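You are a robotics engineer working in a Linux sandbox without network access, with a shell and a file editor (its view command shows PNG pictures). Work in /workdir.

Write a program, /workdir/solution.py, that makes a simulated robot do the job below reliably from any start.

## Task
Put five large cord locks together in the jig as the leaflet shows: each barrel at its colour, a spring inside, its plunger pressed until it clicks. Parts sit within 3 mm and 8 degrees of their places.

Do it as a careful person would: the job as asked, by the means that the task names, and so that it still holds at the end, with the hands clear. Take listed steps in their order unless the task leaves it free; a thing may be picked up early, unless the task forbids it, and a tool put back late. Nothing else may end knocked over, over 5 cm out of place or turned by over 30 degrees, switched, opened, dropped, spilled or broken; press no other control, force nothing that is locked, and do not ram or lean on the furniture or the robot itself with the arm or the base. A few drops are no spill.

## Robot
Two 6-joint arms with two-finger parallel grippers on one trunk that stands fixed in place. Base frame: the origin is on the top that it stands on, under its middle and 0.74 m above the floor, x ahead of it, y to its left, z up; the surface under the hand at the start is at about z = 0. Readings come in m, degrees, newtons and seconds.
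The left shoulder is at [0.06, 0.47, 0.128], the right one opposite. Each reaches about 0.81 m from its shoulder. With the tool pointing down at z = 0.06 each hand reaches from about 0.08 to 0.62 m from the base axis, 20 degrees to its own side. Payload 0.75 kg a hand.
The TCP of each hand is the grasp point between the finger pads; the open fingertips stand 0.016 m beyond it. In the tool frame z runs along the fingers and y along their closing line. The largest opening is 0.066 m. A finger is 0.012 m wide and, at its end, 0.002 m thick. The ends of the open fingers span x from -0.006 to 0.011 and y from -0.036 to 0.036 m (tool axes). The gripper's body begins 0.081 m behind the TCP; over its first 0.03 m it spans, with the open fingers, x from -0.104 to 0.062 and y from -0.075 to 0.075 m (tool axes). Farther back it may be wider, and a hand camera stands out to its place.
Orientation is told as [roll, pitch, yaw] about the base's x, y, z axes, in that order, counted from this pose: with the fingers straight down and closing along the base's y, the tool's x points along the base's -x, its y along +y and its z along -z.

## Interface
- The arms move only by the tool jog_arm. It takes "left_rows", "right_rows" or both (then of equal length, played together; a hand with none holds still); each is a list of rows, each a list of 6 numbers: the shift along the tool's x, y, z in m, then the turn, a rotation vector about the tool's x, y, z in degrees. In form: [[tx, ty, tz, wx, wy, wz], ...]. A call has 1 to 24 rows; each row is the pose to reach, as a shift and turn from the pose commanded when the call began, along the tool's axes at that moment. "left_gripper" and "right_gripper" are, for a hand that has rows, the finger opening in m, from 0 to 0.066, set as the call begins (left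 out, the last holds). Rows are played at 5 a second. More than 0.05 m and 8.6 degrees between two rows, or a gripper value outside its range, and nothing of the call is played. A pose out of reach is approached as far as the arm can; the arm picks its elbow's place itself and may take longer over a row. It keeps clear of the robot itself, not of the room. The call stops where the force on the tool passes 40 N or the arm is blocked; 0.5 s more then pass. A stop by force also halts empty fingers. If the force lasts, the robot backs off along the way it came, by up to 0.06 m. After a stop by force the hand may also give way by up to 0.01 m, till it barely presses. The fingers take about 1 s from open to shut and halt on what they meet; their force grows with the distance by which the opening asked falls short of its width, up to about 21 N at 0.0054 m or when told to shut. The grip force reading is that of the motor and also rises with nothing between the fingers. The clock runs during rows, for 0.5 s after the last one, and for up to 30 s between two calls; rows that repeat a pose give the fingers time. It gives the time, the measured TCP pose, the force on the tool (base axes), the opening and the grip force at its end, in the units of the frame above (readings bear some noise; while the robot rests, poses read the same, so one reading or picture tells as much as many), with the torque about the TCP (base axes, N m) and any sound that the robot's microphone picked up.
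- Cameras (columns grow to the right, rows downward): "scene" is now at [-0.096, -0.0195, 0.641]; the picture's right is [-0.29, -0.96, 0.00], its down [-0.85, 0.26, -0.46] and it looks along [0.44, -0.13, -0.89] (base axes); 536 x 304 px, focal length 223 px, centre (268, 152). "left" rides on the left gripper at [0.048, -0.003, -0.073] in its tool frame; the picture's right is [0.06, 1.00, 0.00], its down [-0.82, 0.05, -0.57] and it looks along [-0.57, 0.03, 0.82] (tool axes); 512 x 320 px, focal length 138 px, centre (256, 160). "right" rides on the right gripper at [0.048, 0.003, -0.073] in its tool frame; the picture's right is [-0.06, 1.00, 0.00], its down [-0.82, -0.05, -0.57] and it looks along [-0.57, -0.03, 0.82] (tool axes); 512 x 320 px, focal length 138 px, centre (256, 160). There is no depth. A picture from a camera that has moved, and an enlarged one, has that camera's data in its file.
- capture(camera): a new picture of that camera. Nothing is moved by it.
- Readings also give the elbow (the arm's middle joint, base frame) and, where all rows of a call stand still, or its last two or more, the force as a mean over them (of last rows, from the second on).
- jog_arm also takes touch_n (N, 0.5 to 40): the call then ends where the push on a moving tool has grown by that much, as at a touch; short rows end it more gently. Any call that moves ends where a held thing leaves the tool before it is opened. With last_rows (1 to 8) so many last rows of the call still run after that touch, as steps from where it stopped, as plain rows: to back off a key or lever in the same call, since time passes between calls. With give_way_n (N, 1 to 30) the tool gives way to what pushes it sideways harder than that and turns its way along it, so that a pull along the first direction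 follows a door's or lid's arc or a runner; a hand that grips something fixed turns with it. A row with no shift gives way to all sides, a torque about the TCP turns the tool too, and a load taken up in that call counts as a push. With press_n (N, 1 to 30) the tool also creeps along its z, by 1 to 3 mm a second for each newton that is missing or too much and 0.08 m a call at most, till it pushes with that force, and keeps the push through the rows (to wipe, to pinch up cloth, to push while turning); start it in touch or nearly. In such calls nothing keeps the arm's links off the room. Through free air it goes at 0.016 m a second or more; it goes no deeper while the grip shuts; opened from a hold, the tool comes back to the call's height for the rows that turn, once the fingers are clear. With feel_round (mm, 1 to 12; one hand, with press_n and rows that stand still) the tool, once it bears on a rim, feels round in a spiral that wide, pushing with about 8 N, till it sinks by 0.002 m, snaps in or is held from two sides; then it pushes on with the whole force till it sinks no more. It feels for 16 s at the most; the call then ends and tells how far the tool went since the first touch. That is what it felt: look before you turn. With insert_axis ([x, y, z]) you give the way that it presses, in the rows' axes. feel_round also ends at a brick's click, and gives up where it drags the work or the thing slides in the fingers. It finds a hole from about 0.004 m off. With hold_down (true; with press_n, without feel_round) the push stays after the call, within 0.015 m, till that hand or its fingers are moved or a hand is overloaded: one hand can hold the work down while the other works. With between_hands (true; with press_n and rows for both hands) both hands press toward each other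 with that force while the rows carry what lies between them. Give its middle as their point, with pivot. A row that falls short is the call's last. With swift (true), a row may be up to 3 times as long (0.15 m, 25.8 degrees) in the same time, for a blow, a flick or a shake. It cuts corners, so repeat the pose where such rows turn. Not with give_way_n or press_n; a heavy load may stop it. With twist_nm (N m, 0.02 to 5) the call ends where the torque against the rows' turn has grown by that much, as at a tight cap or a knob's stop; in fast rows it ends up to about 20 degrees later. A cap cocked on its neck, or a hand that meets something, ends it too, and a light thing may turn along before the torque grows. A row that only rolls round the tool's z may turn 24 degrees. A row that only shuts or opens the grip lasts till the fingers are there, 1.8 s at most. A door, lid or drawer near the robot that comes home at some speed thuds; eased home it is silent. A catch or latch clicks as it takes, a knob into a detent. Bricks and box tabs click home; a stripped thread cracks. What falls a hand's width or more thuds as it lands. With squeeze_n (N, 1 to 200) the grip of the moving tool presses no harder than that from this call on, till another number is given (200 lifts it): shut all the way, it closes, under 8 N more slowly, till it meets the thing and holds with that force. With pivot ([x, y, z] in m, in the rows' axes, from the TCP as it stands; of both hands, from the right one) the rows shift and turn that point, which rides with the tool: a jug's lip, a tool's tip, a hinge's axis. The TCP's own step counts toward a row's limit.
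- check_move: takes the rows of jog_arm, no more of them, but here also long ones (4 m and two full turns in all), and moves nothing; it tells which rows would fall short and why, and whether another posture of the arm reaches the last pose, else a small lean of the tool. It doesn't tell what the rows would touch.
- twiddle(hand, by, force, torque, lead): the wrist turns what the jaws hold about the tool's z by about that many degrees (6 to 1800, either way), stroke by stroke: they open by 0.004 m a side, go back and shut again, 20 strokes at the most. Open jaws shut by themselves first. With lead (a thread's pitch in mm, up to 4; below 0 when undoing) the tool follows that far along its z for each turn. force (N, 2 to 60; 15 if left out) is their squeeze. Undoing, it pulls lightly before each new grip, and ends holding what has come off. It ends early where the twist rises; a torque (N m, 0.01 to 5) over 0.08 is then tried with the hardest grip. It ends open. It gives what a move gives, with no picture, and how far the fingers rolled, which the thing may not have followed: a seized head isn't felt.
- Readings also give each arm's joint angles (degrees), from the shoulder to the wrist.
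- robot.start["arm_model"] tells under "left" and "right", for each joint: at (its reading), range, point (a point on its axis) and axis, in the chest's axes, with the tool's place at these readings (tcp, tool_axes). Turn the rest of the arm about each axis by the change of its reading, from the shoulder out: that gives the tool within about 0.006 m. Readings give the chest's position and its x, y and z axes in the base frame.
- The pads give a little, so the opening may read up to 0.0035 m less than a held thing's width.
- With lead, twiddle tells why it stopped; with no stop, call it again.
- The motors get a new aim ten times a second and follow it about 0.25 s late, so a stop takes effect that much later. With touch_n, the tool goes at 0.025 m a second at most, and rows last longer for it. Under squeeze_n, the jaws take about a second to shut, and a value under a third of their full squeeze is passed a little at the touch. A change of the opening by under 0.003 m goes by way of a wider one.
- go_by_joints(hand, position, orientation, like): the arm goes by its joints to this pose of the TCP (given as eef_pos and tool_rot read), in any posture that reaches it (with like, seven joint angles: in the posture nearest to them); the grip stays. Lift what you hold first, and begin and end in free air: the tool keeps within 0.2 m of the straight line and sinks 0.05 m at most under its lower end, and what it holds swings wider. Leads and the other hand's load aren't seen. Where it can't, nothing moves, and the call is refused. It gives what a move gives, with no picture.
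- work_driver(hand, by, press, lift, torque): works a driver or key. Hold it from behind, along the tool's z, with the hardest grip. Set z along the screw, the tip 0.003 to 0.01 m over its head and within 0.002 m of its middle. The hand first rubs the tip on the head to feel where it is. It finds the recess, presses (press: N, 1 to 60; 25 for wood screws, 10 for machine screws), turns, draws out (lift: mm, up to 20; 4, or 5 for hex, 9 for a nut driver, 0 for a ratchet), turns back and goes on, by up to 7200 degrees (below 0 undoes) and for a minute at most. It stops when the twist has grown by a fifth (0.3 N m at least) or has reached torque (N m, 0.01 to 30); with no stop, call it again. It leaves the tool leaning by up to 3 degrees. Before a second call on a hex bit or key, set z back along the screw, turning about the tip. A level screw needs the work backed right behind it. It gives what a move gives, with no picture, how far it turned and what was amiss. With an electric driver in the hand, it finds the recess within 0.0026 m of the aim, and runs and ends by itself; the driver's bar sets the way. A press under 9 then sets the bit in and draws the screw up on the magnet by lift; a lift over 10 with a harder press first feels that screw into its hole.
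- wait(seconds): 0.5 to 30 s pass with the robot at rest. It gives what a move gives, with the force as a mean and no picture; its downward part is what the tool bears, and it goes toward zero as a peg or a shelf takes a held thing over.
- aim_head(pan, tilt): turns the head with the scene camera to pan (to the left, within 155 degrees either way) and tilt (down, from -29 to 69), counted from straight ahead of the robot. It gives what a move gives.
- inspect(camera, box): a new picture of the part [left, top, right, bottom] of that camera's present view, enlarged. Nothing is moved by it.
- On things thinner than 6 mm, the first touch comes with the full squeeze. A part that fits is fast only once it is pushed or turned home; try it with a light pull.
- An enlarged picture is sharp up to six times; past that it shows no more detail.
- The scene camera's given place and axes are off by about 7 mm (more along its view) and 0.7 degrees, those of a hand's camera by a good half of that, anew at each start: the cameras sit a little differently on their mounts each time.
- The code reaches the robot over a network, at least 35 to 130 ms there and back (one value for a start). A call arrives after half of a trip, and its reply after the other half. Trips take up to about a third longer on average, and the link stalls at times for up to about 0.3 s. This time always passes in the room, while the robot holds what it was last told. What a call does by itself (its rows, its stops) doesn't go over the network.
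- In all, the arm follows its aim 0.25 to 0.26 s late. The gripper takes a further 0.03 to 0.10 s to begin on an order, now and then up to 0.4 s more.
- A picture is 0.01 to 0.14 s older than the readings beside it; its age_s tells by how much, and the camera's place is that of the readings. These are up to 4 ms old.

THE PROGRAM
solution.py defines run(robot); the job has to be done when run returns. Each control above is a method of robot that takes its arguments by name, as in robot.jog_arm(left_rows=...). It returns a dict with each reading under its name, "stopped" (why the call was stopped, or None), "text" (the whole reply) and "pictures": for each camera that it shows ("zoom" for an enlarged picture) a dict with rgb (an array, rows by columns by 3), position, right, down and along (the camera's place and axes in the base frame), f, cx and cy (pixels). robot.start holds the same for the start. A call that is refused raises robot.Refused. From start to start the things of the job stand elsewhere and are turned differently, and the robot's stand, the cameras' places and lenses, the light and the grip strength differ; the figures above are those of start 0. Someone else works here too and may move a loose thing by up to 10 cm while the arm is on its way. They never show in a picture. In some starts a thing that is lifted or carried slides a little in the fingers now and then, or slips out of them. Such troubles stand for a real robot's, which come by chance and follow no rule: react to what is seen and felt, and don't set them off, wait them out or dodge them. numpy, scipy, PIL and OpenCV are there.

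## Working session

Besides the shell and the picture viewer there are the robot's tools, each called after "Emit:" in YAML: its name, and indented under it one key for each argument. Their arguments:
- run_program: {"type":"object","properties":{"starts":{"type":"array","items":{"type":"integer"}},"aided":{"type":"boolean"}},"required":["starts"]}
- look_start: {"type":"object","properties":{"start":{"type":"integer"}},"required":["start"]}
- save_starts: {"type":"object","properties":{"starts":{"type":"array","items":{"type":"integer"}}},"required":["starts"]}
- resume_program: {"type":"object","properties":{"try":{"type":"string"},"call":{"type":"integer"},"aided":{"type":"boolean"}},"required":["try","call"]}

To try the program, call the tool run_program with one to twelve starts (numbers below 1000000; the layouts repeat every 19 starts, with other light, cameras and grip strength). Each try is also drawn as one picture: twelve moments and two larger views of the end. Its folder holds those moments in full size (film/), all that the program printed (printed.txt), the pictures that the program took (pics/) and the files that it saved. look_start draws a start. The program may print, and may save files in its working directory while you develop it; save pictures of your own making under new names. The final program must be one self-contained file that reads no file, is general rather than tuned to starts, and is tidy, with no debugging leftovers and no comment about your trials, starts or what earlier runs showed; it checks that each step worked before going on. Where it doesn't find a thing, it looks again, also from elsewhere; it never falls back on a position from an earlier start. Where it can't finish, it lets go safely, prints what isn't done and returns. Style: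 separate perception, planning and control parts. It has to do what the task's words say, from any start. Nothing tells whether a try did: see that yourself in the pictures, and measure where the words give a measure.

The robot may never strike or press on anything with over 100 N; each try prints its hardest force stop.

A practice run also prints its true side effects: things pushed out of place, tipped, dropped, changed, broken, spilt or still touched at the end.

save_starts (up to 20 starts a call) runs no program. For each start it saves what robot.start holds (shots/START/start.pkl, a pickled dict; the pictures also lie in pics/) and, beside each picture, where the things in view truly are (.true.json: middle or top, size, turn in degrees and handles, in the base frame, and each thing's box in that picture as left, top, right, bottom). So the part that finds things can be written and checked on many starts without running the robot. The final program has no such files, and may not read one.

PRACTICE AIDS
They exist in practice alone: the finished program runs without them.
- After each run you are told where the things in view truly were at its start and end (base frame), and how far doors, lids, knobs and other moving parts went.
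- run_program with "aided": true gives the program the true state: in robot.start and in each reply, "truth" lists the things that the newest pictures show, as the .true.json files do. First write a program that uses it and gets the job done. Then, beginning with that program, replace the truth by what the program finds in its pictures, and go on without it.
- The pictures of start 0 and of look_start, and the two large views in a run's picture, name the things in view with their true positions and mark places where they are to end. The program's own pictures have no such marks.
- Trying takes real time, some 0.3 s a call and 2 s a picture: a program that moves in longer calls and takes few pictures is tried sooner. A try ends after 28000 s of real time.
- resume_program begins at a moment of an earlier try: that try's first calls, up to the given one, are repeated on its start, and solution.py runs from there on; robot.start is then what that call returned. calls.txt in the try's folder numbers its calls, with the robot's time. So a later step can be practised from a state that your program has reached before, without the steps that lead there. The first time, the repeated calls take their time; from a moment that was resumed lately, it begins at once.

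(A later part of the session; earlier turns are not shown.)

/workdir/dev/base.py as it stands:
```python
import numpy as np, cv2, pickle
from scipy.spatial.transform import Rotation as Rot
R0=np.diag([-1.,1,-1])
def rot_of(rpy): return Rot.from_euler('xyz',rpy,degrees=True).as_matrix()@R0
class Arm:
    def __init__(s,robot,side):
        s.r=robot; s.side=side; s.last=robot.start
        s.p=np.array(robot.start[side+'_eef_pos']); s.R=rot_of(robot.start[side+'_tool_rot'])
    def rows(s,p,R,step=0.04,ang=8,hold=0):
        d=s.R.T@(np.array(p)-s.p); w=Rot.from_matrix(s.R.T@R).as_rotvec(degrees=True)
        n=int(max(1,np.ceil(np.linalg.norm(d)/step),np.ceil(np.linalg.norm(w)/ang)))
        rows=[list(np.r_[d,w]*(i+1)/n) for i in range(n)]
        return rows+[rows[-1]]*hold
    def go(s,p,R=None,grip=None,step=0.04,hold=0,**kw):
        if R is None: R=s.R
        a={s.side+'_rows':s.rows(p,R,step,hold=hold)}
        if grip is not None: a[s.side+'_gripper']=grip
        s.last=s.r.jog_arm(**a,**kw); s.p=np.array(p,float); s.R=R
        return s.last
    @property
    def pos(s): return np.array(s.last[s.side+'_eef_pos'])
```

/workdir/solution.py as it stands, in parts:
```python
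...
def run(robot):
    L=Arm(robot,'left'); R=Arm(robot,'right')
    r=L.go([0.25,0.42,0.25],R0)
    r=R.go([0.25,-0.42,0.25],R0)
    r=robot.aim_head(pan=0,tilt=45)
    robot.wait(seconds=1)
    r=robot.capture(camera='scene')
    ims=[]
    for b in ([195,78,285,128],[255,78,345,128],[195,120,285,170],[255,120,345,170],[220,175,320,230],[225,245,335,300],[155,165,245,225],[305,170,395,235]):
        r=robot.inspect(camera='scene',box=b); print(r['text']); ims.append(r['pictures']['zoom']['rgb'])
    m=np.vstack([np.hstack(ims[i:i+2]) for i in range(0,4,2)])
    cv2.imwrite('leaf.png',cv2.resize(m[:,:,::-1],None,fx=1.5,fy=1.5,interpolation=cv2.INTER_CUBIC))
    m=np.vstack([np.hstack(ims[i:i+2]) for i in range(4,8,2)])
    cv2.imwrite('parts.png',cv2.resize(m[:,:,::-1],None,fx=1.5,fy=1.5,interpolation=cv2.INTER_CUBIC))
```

View /workdir/runs/004_start1/leaf.png

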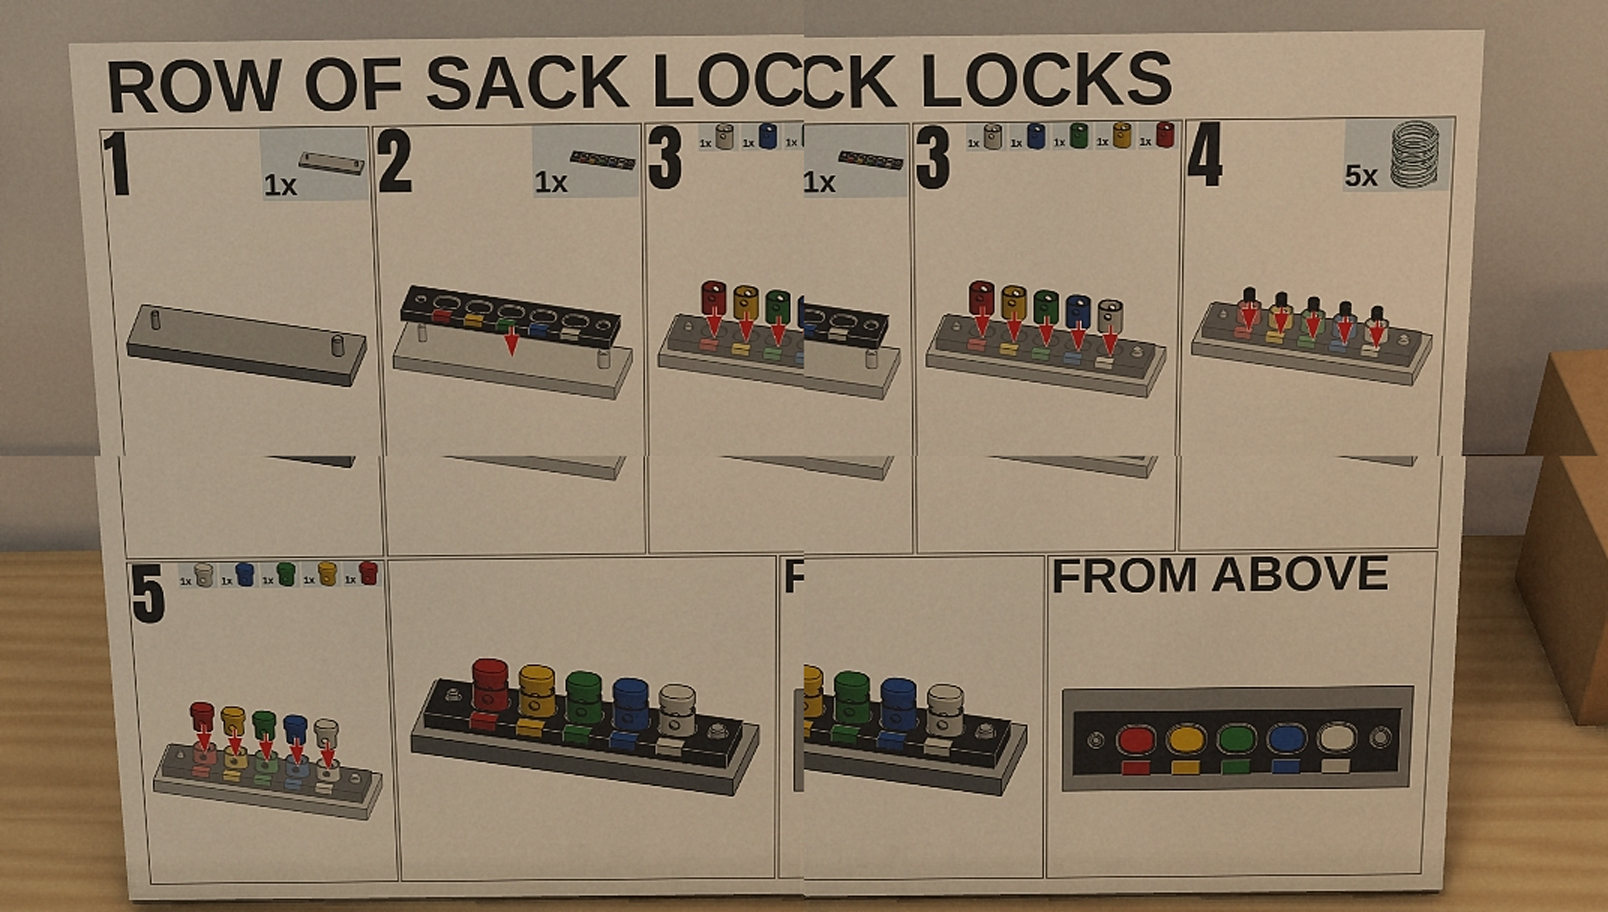

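View /workdir/runs/004_start1/parts.png

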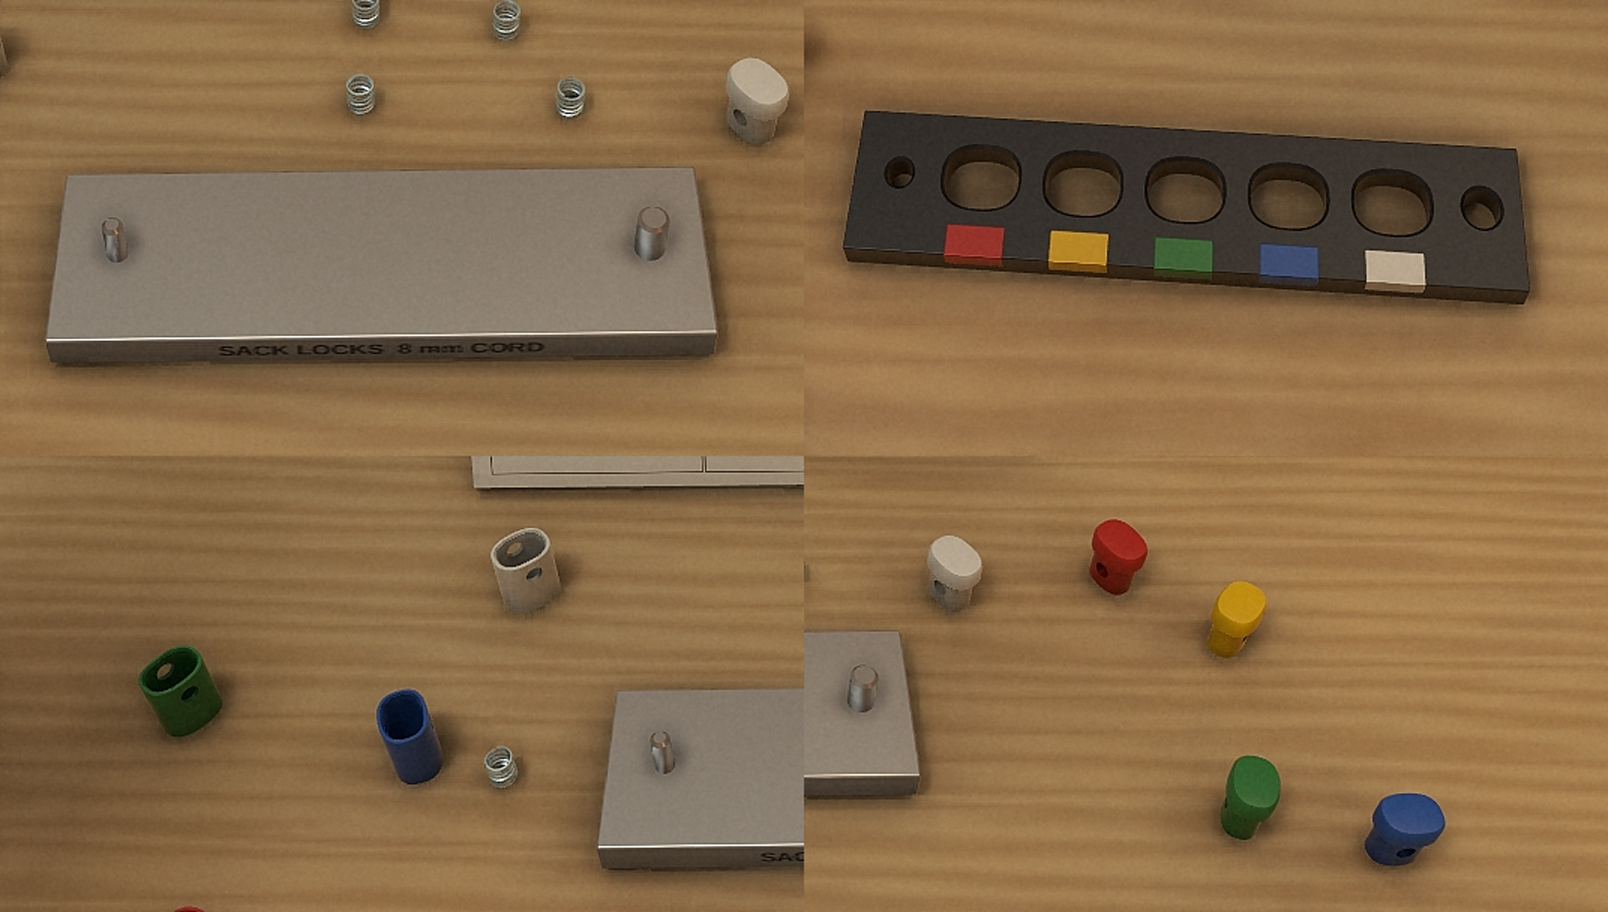

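```bash
cd /workdir; cat > dev/lay.py <<'EOF'
import json,pickle,cv2,numpy as np
ims=[]
for s in range(19):
    d=pickle.load(open(f'shots/{s}/start.pkl','rb'))
    im=d['pictures']['scene']['rgb'][:,:,::-1].copy(); cv2.putText(im,str(s),(5,25),0,0.8,(0,255,255),2); ims.append(im)
    T={}
    for c in ('scene','left','right'):
        for t in json.load(open(f'shots/{s}/pics/000_{c}.true.json'))['things']:
            T[(t['name'],tuple(t['centre']))]=t
    print(s, d['left_eef_pos'], d['right_eef_pos'], d['head pan, tilt'], 'f',[d['pictures'][c]['f'] for c in ('scene','left','right')], [d['pictures'][c]['rgb'].shape for c in ('scene','left','right')])
    print('   '+'; '.join(f"{t['name'].replace('lock ','').replace('large coil ','')} {t['centre'][0]:.2f},{t['centre'][1]:.2f},{t['centre'][2]:.3f} {t['yaw']:.0f}"+(f" tilt{t['tilt']}" if t['tilt'] else '') for k,t in sorted(T.items(),key=lambda kv: kv[0][0].split()[-1])))
ims.append(ims[0]*0); ims.append(ims[0]*0)
cv2.imwrite('dev/a.png',np.vstack([np.hstack(ims[i:i+3]) for i in range(0,12,3)]))
cv2.imwrite('dev/b.png',np.vstack([np.hstack(ims[i:i+3]) for i in range(12,21,3)]))
EOF
python3 dev/lay.py
```

```text
0 [0.2878, -0.0002, 0.2126] [0.3418, -0.239, 0.2154] [-17.0, 62.9] f [223.3, 138.1, 138.1] [(304, 536, 3), (320, 512, 3), (320, 512, 3)]
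   red barrel 0.18,0.15,0.016 144; yellow barrel 0.16,0.10,0.016 151; green barrel 0.13,0.16,0.016 -31; blue barrel 0.34,0.14,0.016 176; white barrel 0.37,0.03,0.016 -17; jig base 0.24,-0.04,0.019 -90; nest plate 0.12,-0.05,0.007 -89; red plunger 0.25,-0.27,0.016 -54; yellow plunger 0.33,-0.43,0.016 -58; green plunger 0.06,-0.17,0.016 -48; blue plunger 0.14,-0.30,0.016 -51; spring 0.35,0.08,0.008 -84; spring 0.32,-0.02,0.008 -85; spring 0.31,-0.14,0.008 -177; spring 0.36,-0.12,0.008 12; spring 0.23,-0.21,0.008 -74
1 [0.3723, 0.1871, 0.2137] [0.3319, -0.1175, 0.2368] [2.2, 60.1] f [240.7, 138.1, 138.1] [(304, 536, 3), (320, 512, 3), (320, 512, 3)]
   red barrel 0.26,0.27,0.016 -126; yellow barrel 0.21,0.14,0.016 124; green barrel 0.38,0.31,0.016 140; blue barrel 0.36,0.21,0.016 -160; white barrel 0.44,0.18,0.016 127; jig base 0.34,0.01,0.019 -90; nest plate 0.16,-0.02,0.007 -94; red plunger 0.42,-0.23,0.016 -150; yellow plunger 0.38,-0.27,0.016 -41; green plunger 0.29,-0.26,0.016 162; blue plunger 0.28,-0.32,0.016 94; white plunger 0.41,-0.15,0.016 -145; spring 0.35,0.17,0.008 13; spring 0.46,-0.05,0.008 12; spring 0.42,0.01,0.008 -102; spring 0.42,-0.07,0.008 141
2 [0.3326, 0.1157, 0.2135] [0.31, -0.169, 0.2628] [10.1, 55.1] f [187.5, 138.1, 138.1] [(304, 536, 3), (320, 512, 3), (320, 512, 3)]
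   red barrel 0.39,0.29,0.016 74; yellow barrel 0.32,0.16,0.016 -167; green barrel 0.15,0.14,0.016 -50; blue barrel 0.41,0.24,0.016 70; white barrel 0.48,0.15,0.016 67; jig base 0.34,0.01,0.019 -90; leaflet 0.61,0.01,0.133 -90; nest plate 0.16,-0.04,0.007 -72; red plunger 0.44,-0.26,0.016 100; yellow plunger 0.48,-0.25,0.016 -97; green plunger 0.34,-0.22,0.016 68; blue plunger 0.33,-0.36,0.016 -30; white plunger 0.45,-0.15,0.016 -76; spring 0.41,0.17,0.008 -121; spring 0.42,0.12,0.008 -89; spring 0.39,-0.16,0.008 85
3 [0.3715, 0.1892, 0.2136] [0.3316, -0.1205, 0.2138] [0.1, 53.8] f [205.4, 138.1, 138.1] [(304, 536, 3), (320, 512, 3), (320, 512, 3)]
   red barrel 0.51,0.36,0.016 133; yellow barrel 0.20,0.19,0.016 0; green barrel 0.28,0.33,0.016 -10; blue barrel 0.46,0.36,0.016 98; white barrel 0.27,0.19,0.016 55; jig base 0.34,0.06,0.019 -90; nest plate 0.14,0.08,0.007 94; red plunger 0.43,-0.14,0.016 -104; yellow plunger 0.33,-0.11,0.016 30; green plunger 0.24,-0.05,0.016 -140; blue plunger 0.28,-0.28,0.016 96; spring 0.45,0.19,0.008 41; spring 0.41,0.25,0.008 175; spring 0.47,0.13,0.008 175; spring 0.43,0.04,0.008 148; spring 0.45,-0.05,0.008 -50
4 [0.3509, 0.0295, 0.2128] [0.296, -0.2954, 0.3312] [-2.5, 66.6] f [194.8, 138.1, 138.1] [(304, 536, 3), (320, 512, 3), (320, 512, 3)]
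   red barrel 0.23,0.18,0.016 80; yellow barrel 0.13,0.07,0.016 54; green barrel 0.20,0.13,0.016 -130; blue barrel 0.31,0.14,0.016 -26; white barrel 0.26,0.13,0.016 153; jig base 0.24,-0.04,0.019 -90; nest plate 0.14,-0.10,0.007 -102; red plunger 0.18,-0.30,0.016 106; yellow plunger 0.30,-0.36,0.016 -14; green plunger 0.02,-0.29,0.016 -48; blue plunger 0.16,-0.25,0.016 128; spring 0.36,0.08,0.008 -39; spring 0.31,0.07,0.008 -167; spring 0.35,-0.05,0.008 -110; spring 0.30,-0.23,0.008 46; spring 0.38,-0.10,0.008 -28
5 [0.3504, 0.2278, 0.2474] [0.3447, -0.0727, 0.2126] [5.9, 60.9] f [220.3, 138.1, 138.1] [(304, 536, 3), (320, 512, 3), (320, 512, 3)]
   red barrel 0.25,0.28,0.016 -177; yellow barrel 0.22,0.14,0.016 16; green barrel 0.21,0.35,0.016 -131; blue barrel 0.44,0.18,0.016 -64; white barrel 0.33,0.30,0.016 0; jig base 0.34,0.06,0.019 -90; barrel carton 0.65,-0.28,0.043 -86; leaflet 0.60,0.10,0.133 -90; nest plate 0.15,0.06,0.007 -86; red plunger 0.38,-0.13,0.016 -54; yellow plunger 0.32,-0.21,0.016 155; green plunger 0.20,-0.14,0.016 -119; blue plunger 0.14,-0.21,0.016 81; white plunger 0.21,-0.09,0.016 5; spring 0.41,0.12,0.008 11; spring 0.46,-0.04,0.008 -72
6 [0.3468, 0.0643, 0.2128] [0.3119, -0.1666, 0.2763] [-0.2, 61.8] f [230.5, 138.1, 138.1] [(304, 536, 3), (320, 512, 3), (320, 512, 3)]
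   red barrel 0.42,0.27,0.016 -61; yellow barrel 0.28,0.18,0.016 86; green barrel 0.22,0.25,0.016 -95; blue barrel 0.47,0.16,0.016 71; white barrel 0.27,0.13,0.016 -172; jig base 0.34,-0.04,0.019 -90; leaflet 0.61,-0.04,0.133 -90; nest plate 0.10,-0.12,0.007 96; red plunger 0.43,-0.26,0.016 20; yellow plunger 0.45,-0.21,0.016 17; green plunger 0.31,-0.22,0.016 -6; blue plunger 0.17,-0.30,0.016 -37; white plunger 0.25,-0.29,0.016 -85; spring 0.42,-0.01,0.008 11
7 [0.3928, 0.3351, 0.2728] [0.288, -0.0158, 0.213] [10.3, 61.6] f [196.8, 138.1, 138.1] [(304, 536, 3), (320, 512, 3), (320, 512, 3)]
   red barrel 0.29,0.46,0.016 -99; yellow barrel 0.27,0.31,0.016 -168; green barrel 0.20,0.29,0.016 -46; blue barrel 0.38,0.42,0.016 -63; white barrel 0.29,0.36,0.016 -107; jig base 0.34,0.15,0.019 -90; idler gear 0.33,-0.36,0.005 -90; leaflet 0.61,0.15,0.133 -90; nest plate 0.09,0.18,0.007 -84; red plunger 0.45,0.00,0.016 -164; yellow plunger 0.29,-0.17,0.016 -14; green plunger 0.15,-0.01,0.016 152; blue plunger 0.29,-0.01,0.016 18; white plunger 0.33,-0.08,0.016 -109; spring 0.45,0.19,0.008 132; spring 0.41,0.05,0.008 163
8 [0.3331, 0.1133, 0.2139] [0.3001, -0.1864, 0.287] [13.1, 59.3] f [222.2, 138.1, 138.1] [(304, 536, 3), (320, 512, 3), (320, 512, 3)]
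   red barrel 0.31,0.35,0.016 -52; yellow barrel 0.24,0.25,0.016 -160; green barrel 0.11,0.20,0.016 82; blue barrel 0.41,0.18,0.016 -114; white barrel 0.34,0.18,0.016 149; jig base 0.29,-0.04,0.019 -90; nest plate 0.12,-0.04,0.007 -72; red plunger 0.34,-0.20,0.016 -179; yellow plunger 0.13,-0.20,0.016 -174; green plunger 0.21,-0.16,0.016 32; blue plunger 0.17,-0.24,0.016 -89; spring 0.38,0.08,0.008 13; spring 0.38,0.03,0.008 41; spring 0.39,-0.12,0.008 -75; spring 0.36,-0.01,0.008 -159; spring 0.37,-0.15,0.008 129
9 [0.3021, 0.2894, 0.3047] [0.2881, -0.0198, 0.2128] [29.4, 58.6] f [198.1, 138.1, 138.1] [(304, 536, 3), (320, 512, 3), (320, 512, 3)]
   red barrel 0.25,0.37,0.016 -4; yellow barrel 0.18,0.38,0.016 -58; green barrel 0.12,0.29,0.016 140; blue barrel 0.42,0.33,0.016 -75; white barrel 0.40,0.22,0.016 -83; jig base 0.29,0.10,0.019 -90; nest plate 0.14,0.12,0.007 62; red plunger 0.40,-0.12,0.016 -52; yellow plunger 0.41,-0.18,0.016 -114; green plunger 0.29,-0.06,0.016 20; blue plunger 0.20,-0.06,0.016 14; white plunger 0.28,-0.15,0.016 -177; spring 0.31,0.28,0.008 -147; spring 0.37,0.18,0.008 10; spring 0.37,0.08,0.008 128; spring 0.38,-0.00,0.008 19
10 [0.3684, 0.1951, 0.2151] [0.3347, -0.1119, 0.243] [-7.1, 62.7] f [210.6, 138.1, 138.1] [(304, 536, 3), (320, 512, 3), (320, 512, 3)]
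   red barrel 0.31,0.35,0.016 -103; yellow barrel 0.21,0.18,0.016 121; green barrel 0.13,0.20,0.016 105; blue barrel 0.44,0.16,0.016 23; white barrel 0.35,0.21,0.016 -153; jig base 0.33,0.05,0.019 83; nest plate 0.17,-0.00,0.007 51; red plunger 0.46,-0.04,0.016 -167; yellow plunger 0.40,-0.25,0.016 -57; green plunger 0.31,-0.17,0.016 -32; blue plunger 0.19,-0.24,0.016 -134; white plunger 0.37,-0.15,0.016 130; spring 0.47,0.22,0.008 112; spring 0.41,0.00,0.008 164; spring 0.43,0.04,0.008 55; spring 0.45,0.01,0.008 -8
11 [0.3515, 0.2256, 0.2143] [0.3392, -0.0951, 0.2135] [16.6, 64.4] f [212.6, 138.1, 138.1] [(304, 536, 3), (320, 512, 3), (320, 512, 3)]
   red barrel 0.32,0.22,0.016 -2; yellow barrel 0.18,0.18,0.016 61; green barrel 0.21,0.35,0.016 33; blue barrel 0.37,0.32,0.016 -118; white barrel 0.24,0.28,0.016 -148; jig base 0.34,0.06,0.019 -90; leaflet 0.60,0.08,0.133 -91; nest plate 0.19,0.02,0.007 -56; red plunger 0.47,-0.21,0.016 157; yellow plunger 0.36,-0.24,0.016 -82; green plunger 0.31,-0.19,0.016 -103; blue plunger 0.19,-0.16,0.016 131; white plunger 0.33,-0.12,0.016 -106; spring 0.42,0.22,0.008 162; spring 0.41,0.13,0.008 122; spring 0.42,0.07,0.008 -11
12 [0.2937, 0.4475, 0.3084] [0.3953, -0.4694, 0.2033] [13.1, 64.3] f [203.6, 138.1, 138.1] [(304, 536, 3), (320, 512, 3), (320, 512, 3)]
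   red barrel 0.33,0.52,0.016 -66; yellow barrel 0.19,0.34,0.016 -72; green barrel 0.24,0.48,0.016 -30; blue barrel 0.42,0.43,0.016 80; white barrel 0.32,0.42,0.016 -32; jig base 0.34,0.26,0.019 -90; spindle gear 0.38,-0.35,0.038 -90; large gear 0.27,-0.35,0.018 -90; leaflet 0.61,-0.56,0.133 -90; thumb nut 0.45,-0.34,0.008 -90; nest plate 0.12,0.17,0.007 -128; red plunger 0.40,0.01,0.016 -52; yellow plunger 0.31,0.04,0.016 -34; green plunger 0.26,0.21,0.016 142; blue plunger 0.14,-0.04,0.016 179; white plunger 0.24,0.14,0.016 146
13 [0.3226, 0.1424, 0.2142] [0.282, -0.0603, 0.2718] [11.4, 55.3] f [239.6, 138.1, 138.1] [(304, 536, 3), (320, 512, 3), (320, 512, 3)]
   red barrel 0.28,0.31,0.016 -100; yellow barrel 0.17,0.21,0.016 -119; green barrel 0.07,0.16,0.016 101; blue barrel 0.40,0.25,0.016 -102; white barrel 0.31,0.27,0.016 3; jig base 0.34,0.06,0.019 -90; leaflet 0.61,0.10,0.133 -91; nest plate 0.21,0.05,0.007 -87; red plunger 0.41,-0.13,0.016 -51; yellow plunger 0.30,-0.18,0.016 10; green plunger 0.13,-0.02,0.016 74; blue plunger 0.10,-0.12,0.016 -46; white plunger 0.29,-0.12,0.016 35; spring 0.45,0.14,0.008 -66; spring 0.35,0.21,0.008 -26; spring 0.41,0.12,0.008 -139
14 [0.3324, 0.118, 0.2543] [0.3397, -0.0921, 0.2145] [9.6, 63.1] f [182.1, 138.1, 138.1] [(304, 536, 3), (320, 512, 3), (320, 512, 3)]
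   red barrel 0.24,0.36,0.016 134; yellow barrel 0.32,0.23,0.016 6; green barrel 0.01,0.17,0.016 -152; blue barrel 0.40,0.10,0.016 -134; white barrel 0.37,0.27,0.016 2; jig base 0.27,0.05,0.019 -94; nest plate 0.17,0.06,0.007 -91; red plunger 0.41,-0.14,0.016 -109; yellow plunger 0.29,-0.23,0.016 -61; green plunger 0.33,-0.13,0.016 170; blue plunger 0.24,-0.21,0.016 75; spring 0.41,0.23,0.008 155; spring 0.36,0.06,0.008 -160; spring 0.44,-0.02,0.008 -173; spring 0.39,-0.06,0.008 112; spring 0.28,-0.14,0.008 179
15 [0.3291, 0.1269, 0.2583] [0.3191, -0.1522, 0.2575] [-4.1, 64.1] f [185.0, 138.1, 138.1] [(304, 536, 3), (320, 512, 3), (320, 512, 3)]
   red barrel 0.24,0.20,0.016 86; yellow barrel 0.21,0.14,0.016 10; green barrel 0.07,0.26,0.016 -92; blue barrel 0.36,0.25,0.016 -3; white barrel 0.39,0.07,0.016 115; jig base 0.29,0.01,0.019 -90; nest plate 0.16,-0.01,0.007 107; red plunger 0.39,-0.23,0.016 -100; yellow plunger 0.34,-0.27,0.016 24; green plunger 0.21,-0.17,0.016 67; blue plunger 0.21,-0.25,0.016 -98; spring 0.41,0.13,0.008 107; spring 0.35,0.19,0.008 65; spring 0.40,0.03,0.008 43; spring 0.36,-0.05,0.008 -170; spring 0.40,-0.07,0.008 3
16 [0.3442, 0.0766, 0.2428] [0.2797, -0.2168, 0.3102] [-16.3, 62.7] f [196.7, 138.1, 138.1] [(304, 536, 3), (320, 512, 3), (320, 512, 3)]
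   red barrel 0.49,0.27,0.016 180; yellow barrel 0.21,0.18,0.016 130; green barrel 0.38,0.30,0.016 -3; blue barrel 0.39,0.18,0.016 -69; white barrel 0.41,0.10,0.016 -135; jig base 0.34,-0.04,0.019 -90; leaflet 0.61,-0.05,0.133 -91; nest plate 0.11,-0.08,0.007 88; red plunger 0.44,-0.23,0.016 23; yellow plunger 0.34,-0.34,0.016 -149; green plunger 0.20,-0.07,0.016 -99; blue plunger 0.36,-0.29,0.016 -31; white plunger 0.38,-0.20,0.016 136; spring 0.42,-0.16,0.008 161
17 [0.3254, 0.1357, 0.2466] [0.3329, -0.1159, 0.2135] [19.7, 55.4] f [208.9, 138.1, 138.1] [(304, 536, 3), (320, 512, 3), (320, 512, 3)]
   red barrel 0.35,0.26,0.016 -133; yellow barrel 0.34,0.31,0.016 15; green barrel 0.22,0.30,0.016 51; blue barrel 0.42,0.16,0.016 53; white barrel 0.28,0.22,0.016 -159; jig base 0.34,0.06,0.019 -90; barrel carton 0.65,-0.28,0.043 -86; leaflet 0.61,0.06,0.133 -90; nest plate 0.17,0.07,0.007 -116; red plunger 0.35,-0.19,0.016 -96; yellow plunger 0.33,-0.26,0.016 157; green plunger 0.15,-0.10,0.016 -110; blue plunger 0.27,-0.21,0.016 140; white plunger 0.39,-0.12,0.016 -39; spring 0.43,-0.05,0.008 49; spring 0.46,-0.09,0.008 -31
18 [0.3418, 0.0867, 0.2482] [0.286, -0.2065, 0.2991] [1.2, 57.2] f [229.3, 138.1, 138.1] [(304, 536, 3), (320, 512, 3), (320, 512, 3)]
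   red barrel 0.44,0.31,0.016 0; yellow barrel 0.22,0.06,0.016 -28; green barrel 0.12,0.17,0.016 -75; blue barrel 0.42,0.09,0.016 28; white barrel 0.36,0.22,0.016 -105; jig base 0.34,-0.04,0.019 -90; nest plate 0.23,-0.15,0.007 -100; red plunger 0.41,-0.23,0.016 92; yellow plunger 0.49,-0.32,0.016 94; green plunger 0.26,-0.35,0.016 -99; blue plunger 0.31,-0.36,0.016 -88; white plunger 0.34,-0.21,0.016 42; spring 0.37,0.12,0.008 8; spring 0.42,0.01,0.008 6; spring 0.41,-0.08,0.008 -34; spring 0.45,-0.09,0.008 179
```

View /workdir/dev/a.png

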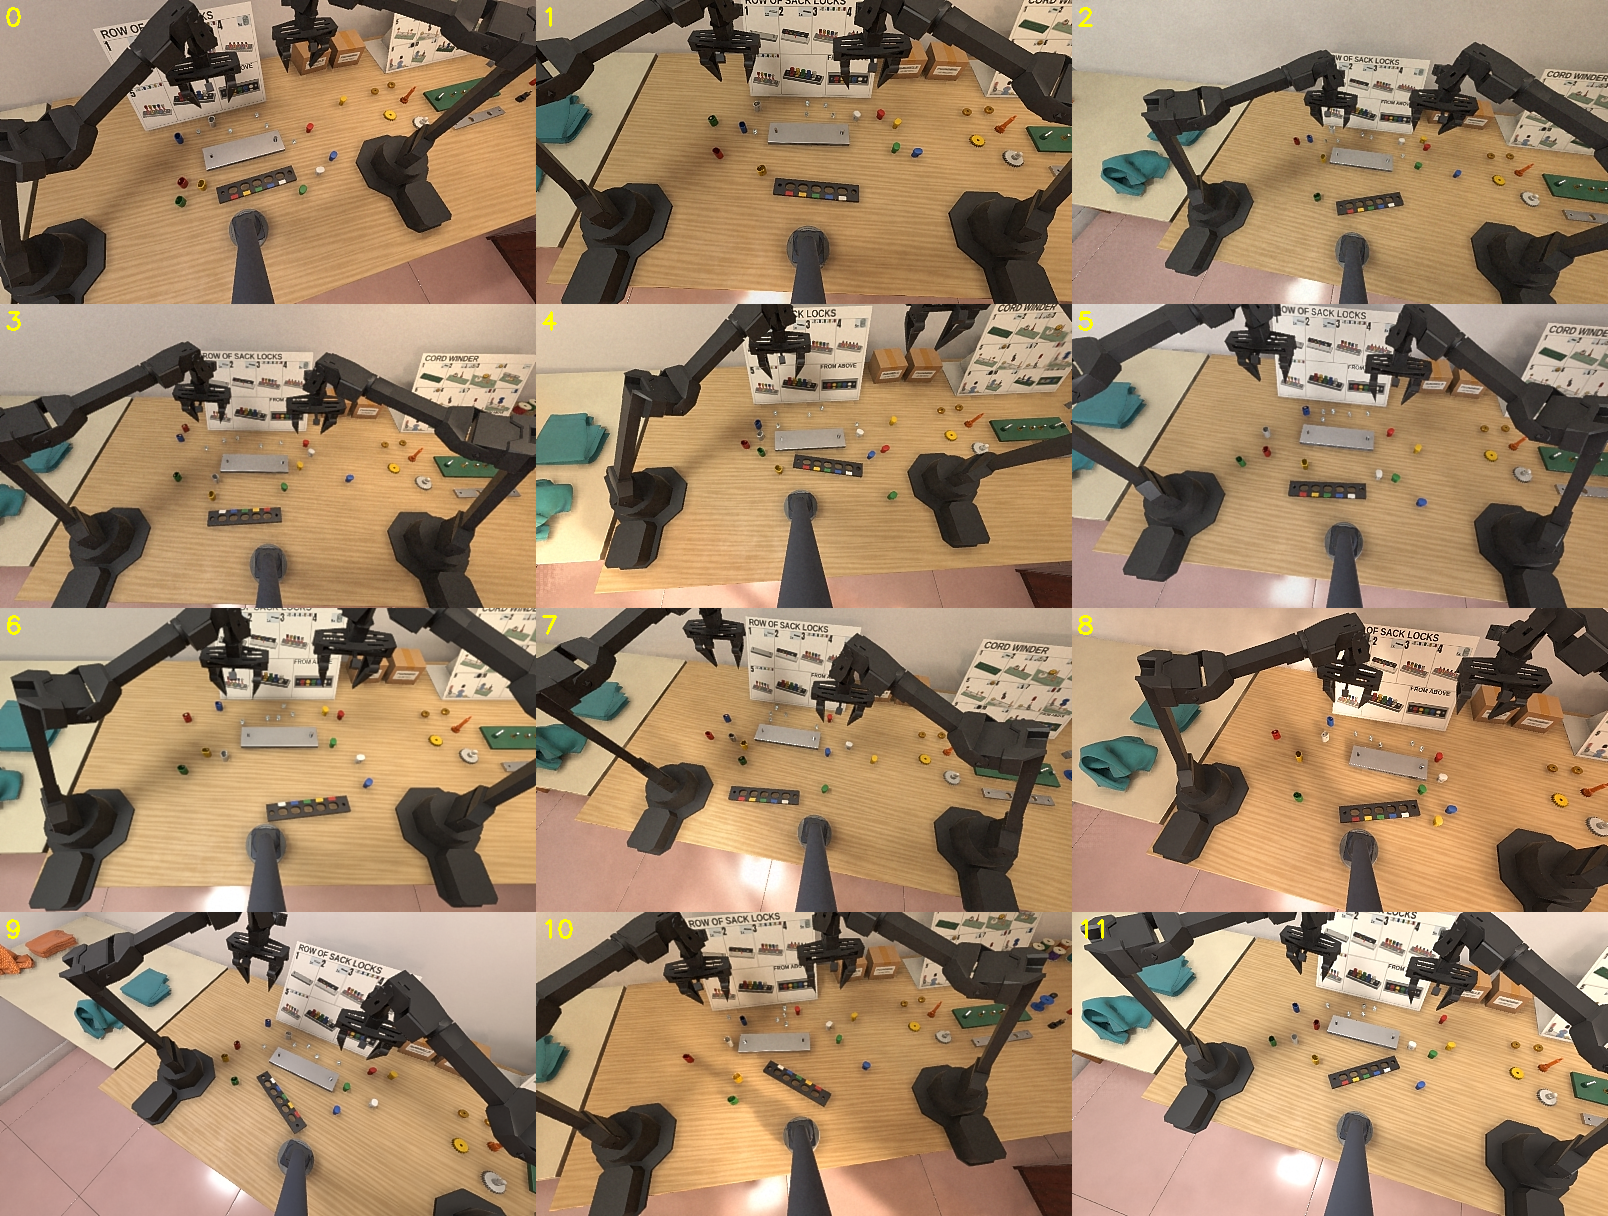

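View /workdir/dev/b.png

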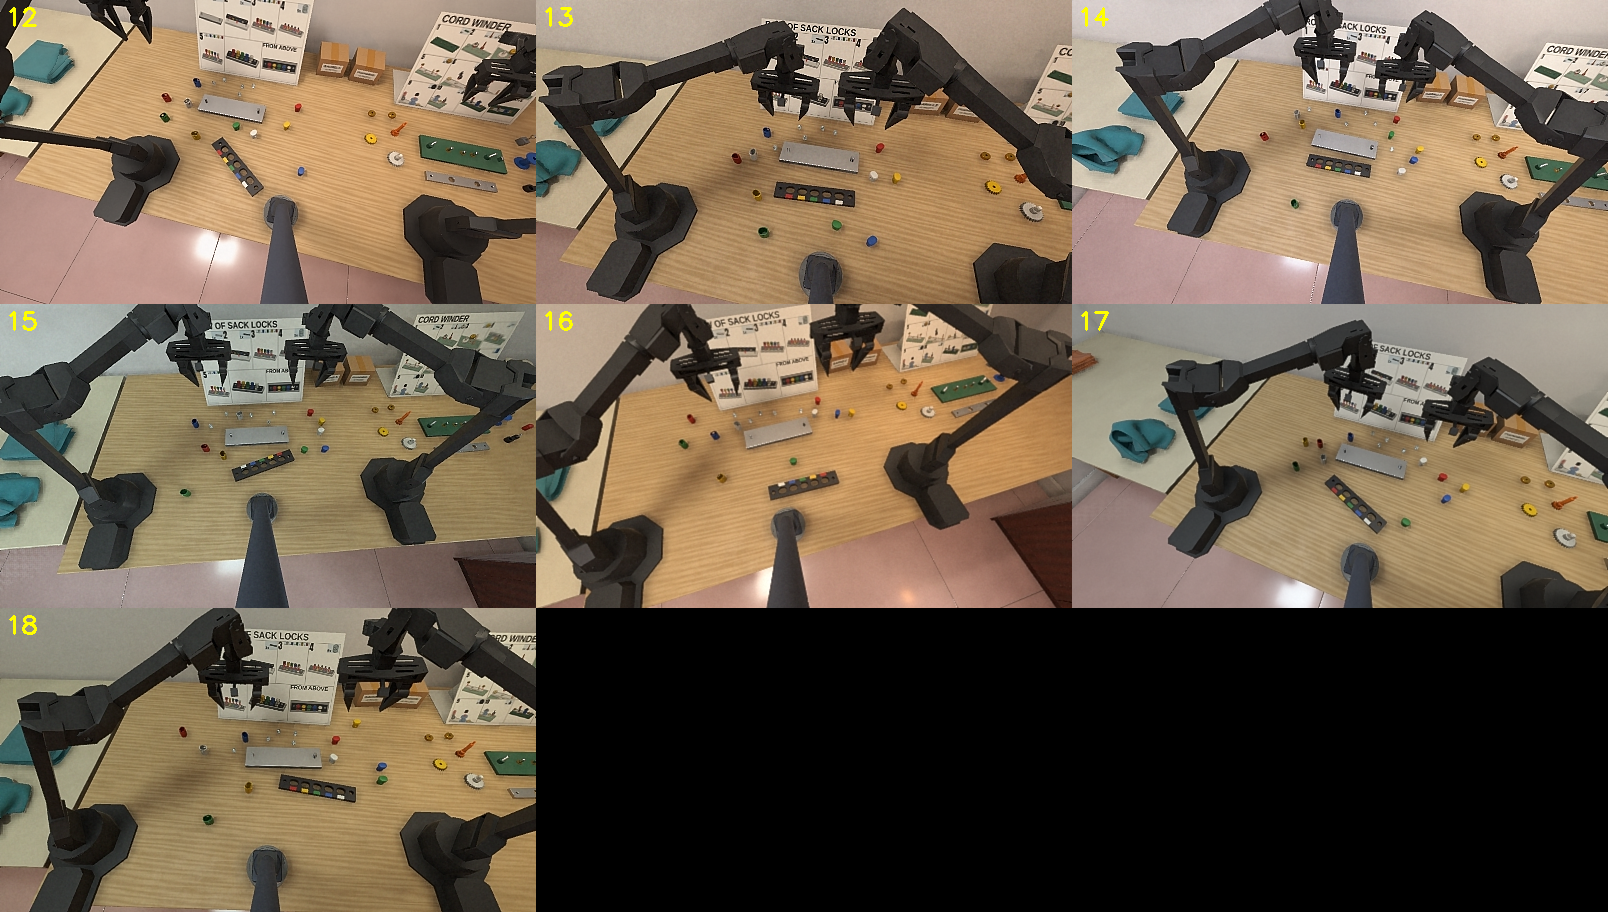

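```bash
cd /workdir; cat >> dev/base.py <<'EOF'
def down(yaw): return rot_of([0,0,yaw])
LOG=[]
def shot(robot,cam,box=None,tag=''):
    r=robot.capture(camera=cam) if box is None else robot.inspect(camera=cam,box=box)
    p=r['pictures'][cam if box is None else 'zoom']
    LOG.append((tag,cam,box,p,{k:v for k,v in r.items() if k!='pictures'}))
    return p
def dump(): pickle.dump(LOG,open('log.pkl','wb'))
def show(a,r):
    s=a.side
    print('cmd',np.round(a.p,4),'pos',r[s+'_eef_pos'],'rot',r[s+'_tool_rot'],'F',r[s+'_wrist_force'],'w',r[s+'_grip_width'],r[s+'_gripper_force'],r['stopped'],r['clock'])
EOF
cat dev/base.py > solution.py; cat >> solution.py <<'EOF'
def run(robot):
    L=Arm(robot,'left'); R=Arm(robot,'right')
    show(R,R.go([0.25,-0.42,0.25],R0))
    show(L,L.go([0.25,0.136,0.07],R0,hold=2))
    shot(robot,'left',tag='barrel')
    shot(robot,'left',[200,40,312,110],tag='barrelz')
    show(L,L.go([0.208,0.136,0.055],R0,hold=2))
    shot(robot,'left',tag='barrel2')
    shot(robot,'left',[200,90,312,160],tag='barrel2z')
    show(L,L.go([0.208,0.136,0.1],R0,hold=2))
    show(L,L.go([0.17,-0.019,0.09],R0,hold=2))
    shot(robot,'left',tag='plate')
    shot(robot,'left',[128,20,384,180],tag='platez')
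    show(L,L.go([0.35,0.005,0.09],R0,hold=2))
    shot(robot,'left',tag='base')
    shot(robot,'left',[128,20,384,180],tag='basez')
    show(L,L.go([0.347,0.175,0.09],R0,hold=2))
    show(L,L.go([0.347,0.175,0.055],R0,hold=2,grip=0.02))
    shot(robot,'left',tag='spring')
    shot(robot,'left',[200,90,312,160],tag='springz')
    show(L,L.go([0.347,0.175,0.09],R0,hold=5,grip=0.0))
    shot(robot,'left',[200,110,312,180],tag='shutz')
    shot(robot,'scene',tag='scene')
    show(R,R.go([0.381,-0.273,0.06],R0,hold=2))
    shot(robot,'right',tag='pl')
    shot(robot,'right',[200,90,312,160],tag='plz')
    print(LOG[-1][-1])
    dump()
EOF
cat > dev/mont.py <<'EOF'
import sys,pickle,cv2,numpy as np,glob
def mont(ims,cols=3,names=None,w=None):
    h=max(i.shape[0] for i in ims); w=max(i.shape[1] for i in ims)
    out=[]
    for k,i in enumerate(ims):
        c=np.zeros((h,w,3),np.uint8); c[:i.shape[0],:i.shape[1]]=i
        if names: cv2.putText(c,str(names[k]),(4,16),0,0.5,(0,255,255),1)
        out.append(c)
    while len(out)%cols: out.append(out[0]*0)
    return np.vstack([np.hstack(out[i:i+cols]) for i in range(0,len(out),cols)])
if __name__=='__main__':
    d=sorted(glob.glob('runs/*'))[-1] if len(sys.argv)<2 or sys.argv[1]=='-' else sys.argv[1]
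    L=pickle.load(open(d+'/log.pkl','rb'))
    if len(sys.argv)>2: L=eval('L['+sys.argv[2]+']')
    cv2.imwrite('dev/m.png',mont([l[3]['rgb'][:,:,::-1] for l in L],3,[l[0] for l in L]))
EOF
```

```text
(no output)
```

Emit:
run_program:
  starts: [1]

```text
start 1: the program ran to its end; ended at 19 s after 24 calls; force stops 0; side effects: none; picture: runs/005_start1/film.png
truly, at the start (base frame, m): jig base middle [0.34, 0.005, 0.019], turned -90.0 degrees; nest plate middle [0.156, -0.019, 0.007], turned -94.0 degrees; red lock barrel middle [0.261, 0.274, 0.016], turned -126.0 degrees; large coil spring middle [0.347, 0.175, 0.008], turned 13.0 degrees; yellow lock barrel middle [0.208, 0.136, 0.016], turned 124.0 degrees; green lock barrel middle [0.38, 0.314, 0.016], turned 140.0 degrees; large coil spring middle [0.461, -0.05, 0.008], turned 12.0 degrees; blue lock barrel middle [0.356, 0.213, 0.016], turned -160.0 degrees; large coil spring middle [0.422, 0.013, 0.008], turned -102.0 degrees; white lock barrel middle [0.442, 0.177, 0.016], turned 127.0 degrees; large coil spring middle [0.419, -0.074, 0.008], turned 141.0 degrees; red lock plunger middle [0.417, -0.227, 0.016], turned -150.0 degrees; yellow lock plunger middle [0.381, -0.273, 0.016], turned -41.0 degrees; green lock plunger middle [0.291, -0.255, 0.016], turned 162.0 degrees; blue lock plunger middle [0.275, -0.315, 0.016], turned 94.0 degrees; white lock plunger middle [0.409, -0.148, 0.016], turned -145.0 degrees
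truly, at the end (base frame, m): jig base middle [0.34, 0.005, 0.019], turned -90.0 degrees; nest plate middle [0.156, -0.019, 0.007], turned -94.0 degrees; red lock barrel middle [0.261, 0.274, 0.016], turned -126.0 degrees; large coil spring middle [0.347, 0.175, 0.008], turned 13.0 degrees; yellow lock barrel middle [0.208, 0.136, 0.016], turned 124.0 degrees; green lock barrel middle [0.38, 0.314, 0.016], turned 140.0 degrees; blue lock barrel middle [0.356, 0.213, 0.016], turned -160.0 degrees; white lock barrel middle [0.442, 0.177, 0.016], turned 127.0 degrees; large coil spring middle [0.419, -0.074, 0.008], turned 141.0 degrees; red lock plunger middle [0.417, -0.227, 0.016], turned -150.0 degrees; yellow lock plunger middle [0.381, -0.273, 0.016], turned -41.0 degrees; green lock plunger middle [0.291, -0.255, 0.016], turned 162.0 degrees; blue lock plunger middle [0.275, -0.315, 0.016], turned 94.0 degrees; white lock plunger middle [0.409, -0.148, 0.016], turned -145.0 degrees; idler gear middle [0.33, -0.515, 0.005], turned -90.0 degrees; thumb nut middle [0.44, -0.515, 0.008], turned -90.0 degrees
cmd [ 0.25 -0.42  0.25] pos [0.2536, -0.4199, 0.2491] rot [0.6, -0.1, 0.1] F [3.4, 2.7, 3.6] w 0.066 0.0 None 2.3
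cmd [0.25  0.136 0.07 ] pos [0.2499, 0.1365, 0.0733] rot [-0.2, -0.3, -0.2] F [1.2, -2.5, 2.3] w 0.066 0.0 None 4.3
cmd [0.208 0.136 0.055] pos [0.2087, 0.1358, 0.0514] rot [0.7, 0.0, -0.1] F [3.3, -7.3, -1.6] w 0.066 0.2 None 5.9
cmd [0.208 0.136 0.1  ] pos [0.2067, 0.139, 0.0918] rot [1.2, 0.2, 0.0] F [0.9, 0.1, -4.6] w 0.066 0.0 None 7.4
cmd [ 0.17  -0.019  0.09 ] pos [0.1688, -0.0178, 0.0879] rot [0.3, -0.4, -0.2] F [-2.6, 10.6, -1.4] w 0.066 0.0 None 9.2
cmd [0.35  0.005 0.09 ] pos [0.3504, 0.0065, 0.0895] rot [0.3, -0.2, 0.1] F [-7.2, 11.7, -2.2] w 0.066 0.1 None 11.3
cmd [0.347 0.175 0.09 ] pos [0.3472, 0.1746, 0.0851] rot [0.6, 0.4, 0.0] F [6.4, -6.6, -1.3] w 0.066 0.0 None 13.5
cmd [0.347 0.175 0.055] pos [0.3475, 0.174, 0.06] rot [-0.5, -0.5, -0.1] F [0.4, -1.5, 2.7] w 0.0206 0.0 None 14.7
cmd [0.347 0.175 0.09 ] pos [0.3445, 0.1775, 0.0816] rot [0.7, 0.6, -0.1] F [-0.3, 0.8, -4.9] w 0.0 18.8 None 16.6
cmd [ 0.381 -0.273  0.06 ] pos [0.3788, -0.2752, 0.0622] rot [0.3, 0.5, 0.1] F [-5.5, -4.1, 0.4] w 0.066 0.0 None 19.1
{'stopped': None, 'text': '4.57 times; it has an f, cx and cy of its own', '4.57 times; it has an f, cx and cy of its own': ''}
```

```bash
cd /workdir; python3 dev/mont.py; cat $(ls -d runs/* | tail -1)/printed.txt
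```

```text
cmd [ 0.25 -0.42  0.25] pos [0.2536, -0.4199, 0.2491] rot [0.6, -0.1, 0.1] F [3.4, 2.7, 3.6] w 0.066 0.0 None 2.3
cmd [0.25  0.136 0.07 ] pos [0.2499, 0.1365, 0.0733] rot [-0.2, -0.3, -0.2] F [1.2, -2.5, 2.3] w 0.066 0.0 None 4.3
cmd [0.208 0.136 0.055] pos [0.2087, 0.1358, 0.0514] rot [0.7, 0.0, -0.1] F [3.3, -7.3, -1.6] w 0.066 0.2 None 5.9
cmd [0.208 0.136 0.1  ] pos [0.2067, 0.139, 0.0918] rot [1.2, 0.2, 0.0] F [0.9, 0.1, -4.6] w 0.066 0.0 None 7.4
cmd [ 0.17  -0.019  0.09 ] pos [0.1688, -0.0178, 0.0879] rot [0.3, -0.4, -0.2] F [-2.6, 10.6, -1.4] w 0.066 0.0 None 9.2
cmd [0.35  0.005 0.09 ] pos [0.3504, 0.0065, 0.0895] rot [0.3, -0.2, 0.1] F [-7.2, 11.7, -2.2] w 0.066 0.1 None 11.3
cmd [0.347 0.175 0.09 ] pos [0.3472, 0.1746, 0.0851] rot [0.6, 0.4, 0.0] F [6.4, -6.6, -1.3] w 0.066 0.0 None 13.5
cmd [0.347 0.175 0.055] pos [0.3475, 0.174, 0.06] rot [-0.5, -0.5, -0.1] F [0.4, -1.5, 2.7] w 0.0206 0.0 None 14.7
cmd [0.347 0.175 0.09 ] pos [0.3445, 0.1775, 0.0816] rot [0.7, 0.6, -0.1] F [-0.3, 0.8, -4.9] w 0.0 18.8 None 16.6
cmd [ 0.381 -0.273  0.06 ] pos [0.3788, -0.2752, 0.0622] rot [0.3, 0.5, 0.1] F [-5.5, -4.1, 0.4] w 0.066 0.0 None 19.1
{'stopped': None, 'text': '4.57 times; it has an f, cx and cy of its own', '4.57 times; it has an f, cx and cy of its own': ''}
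```

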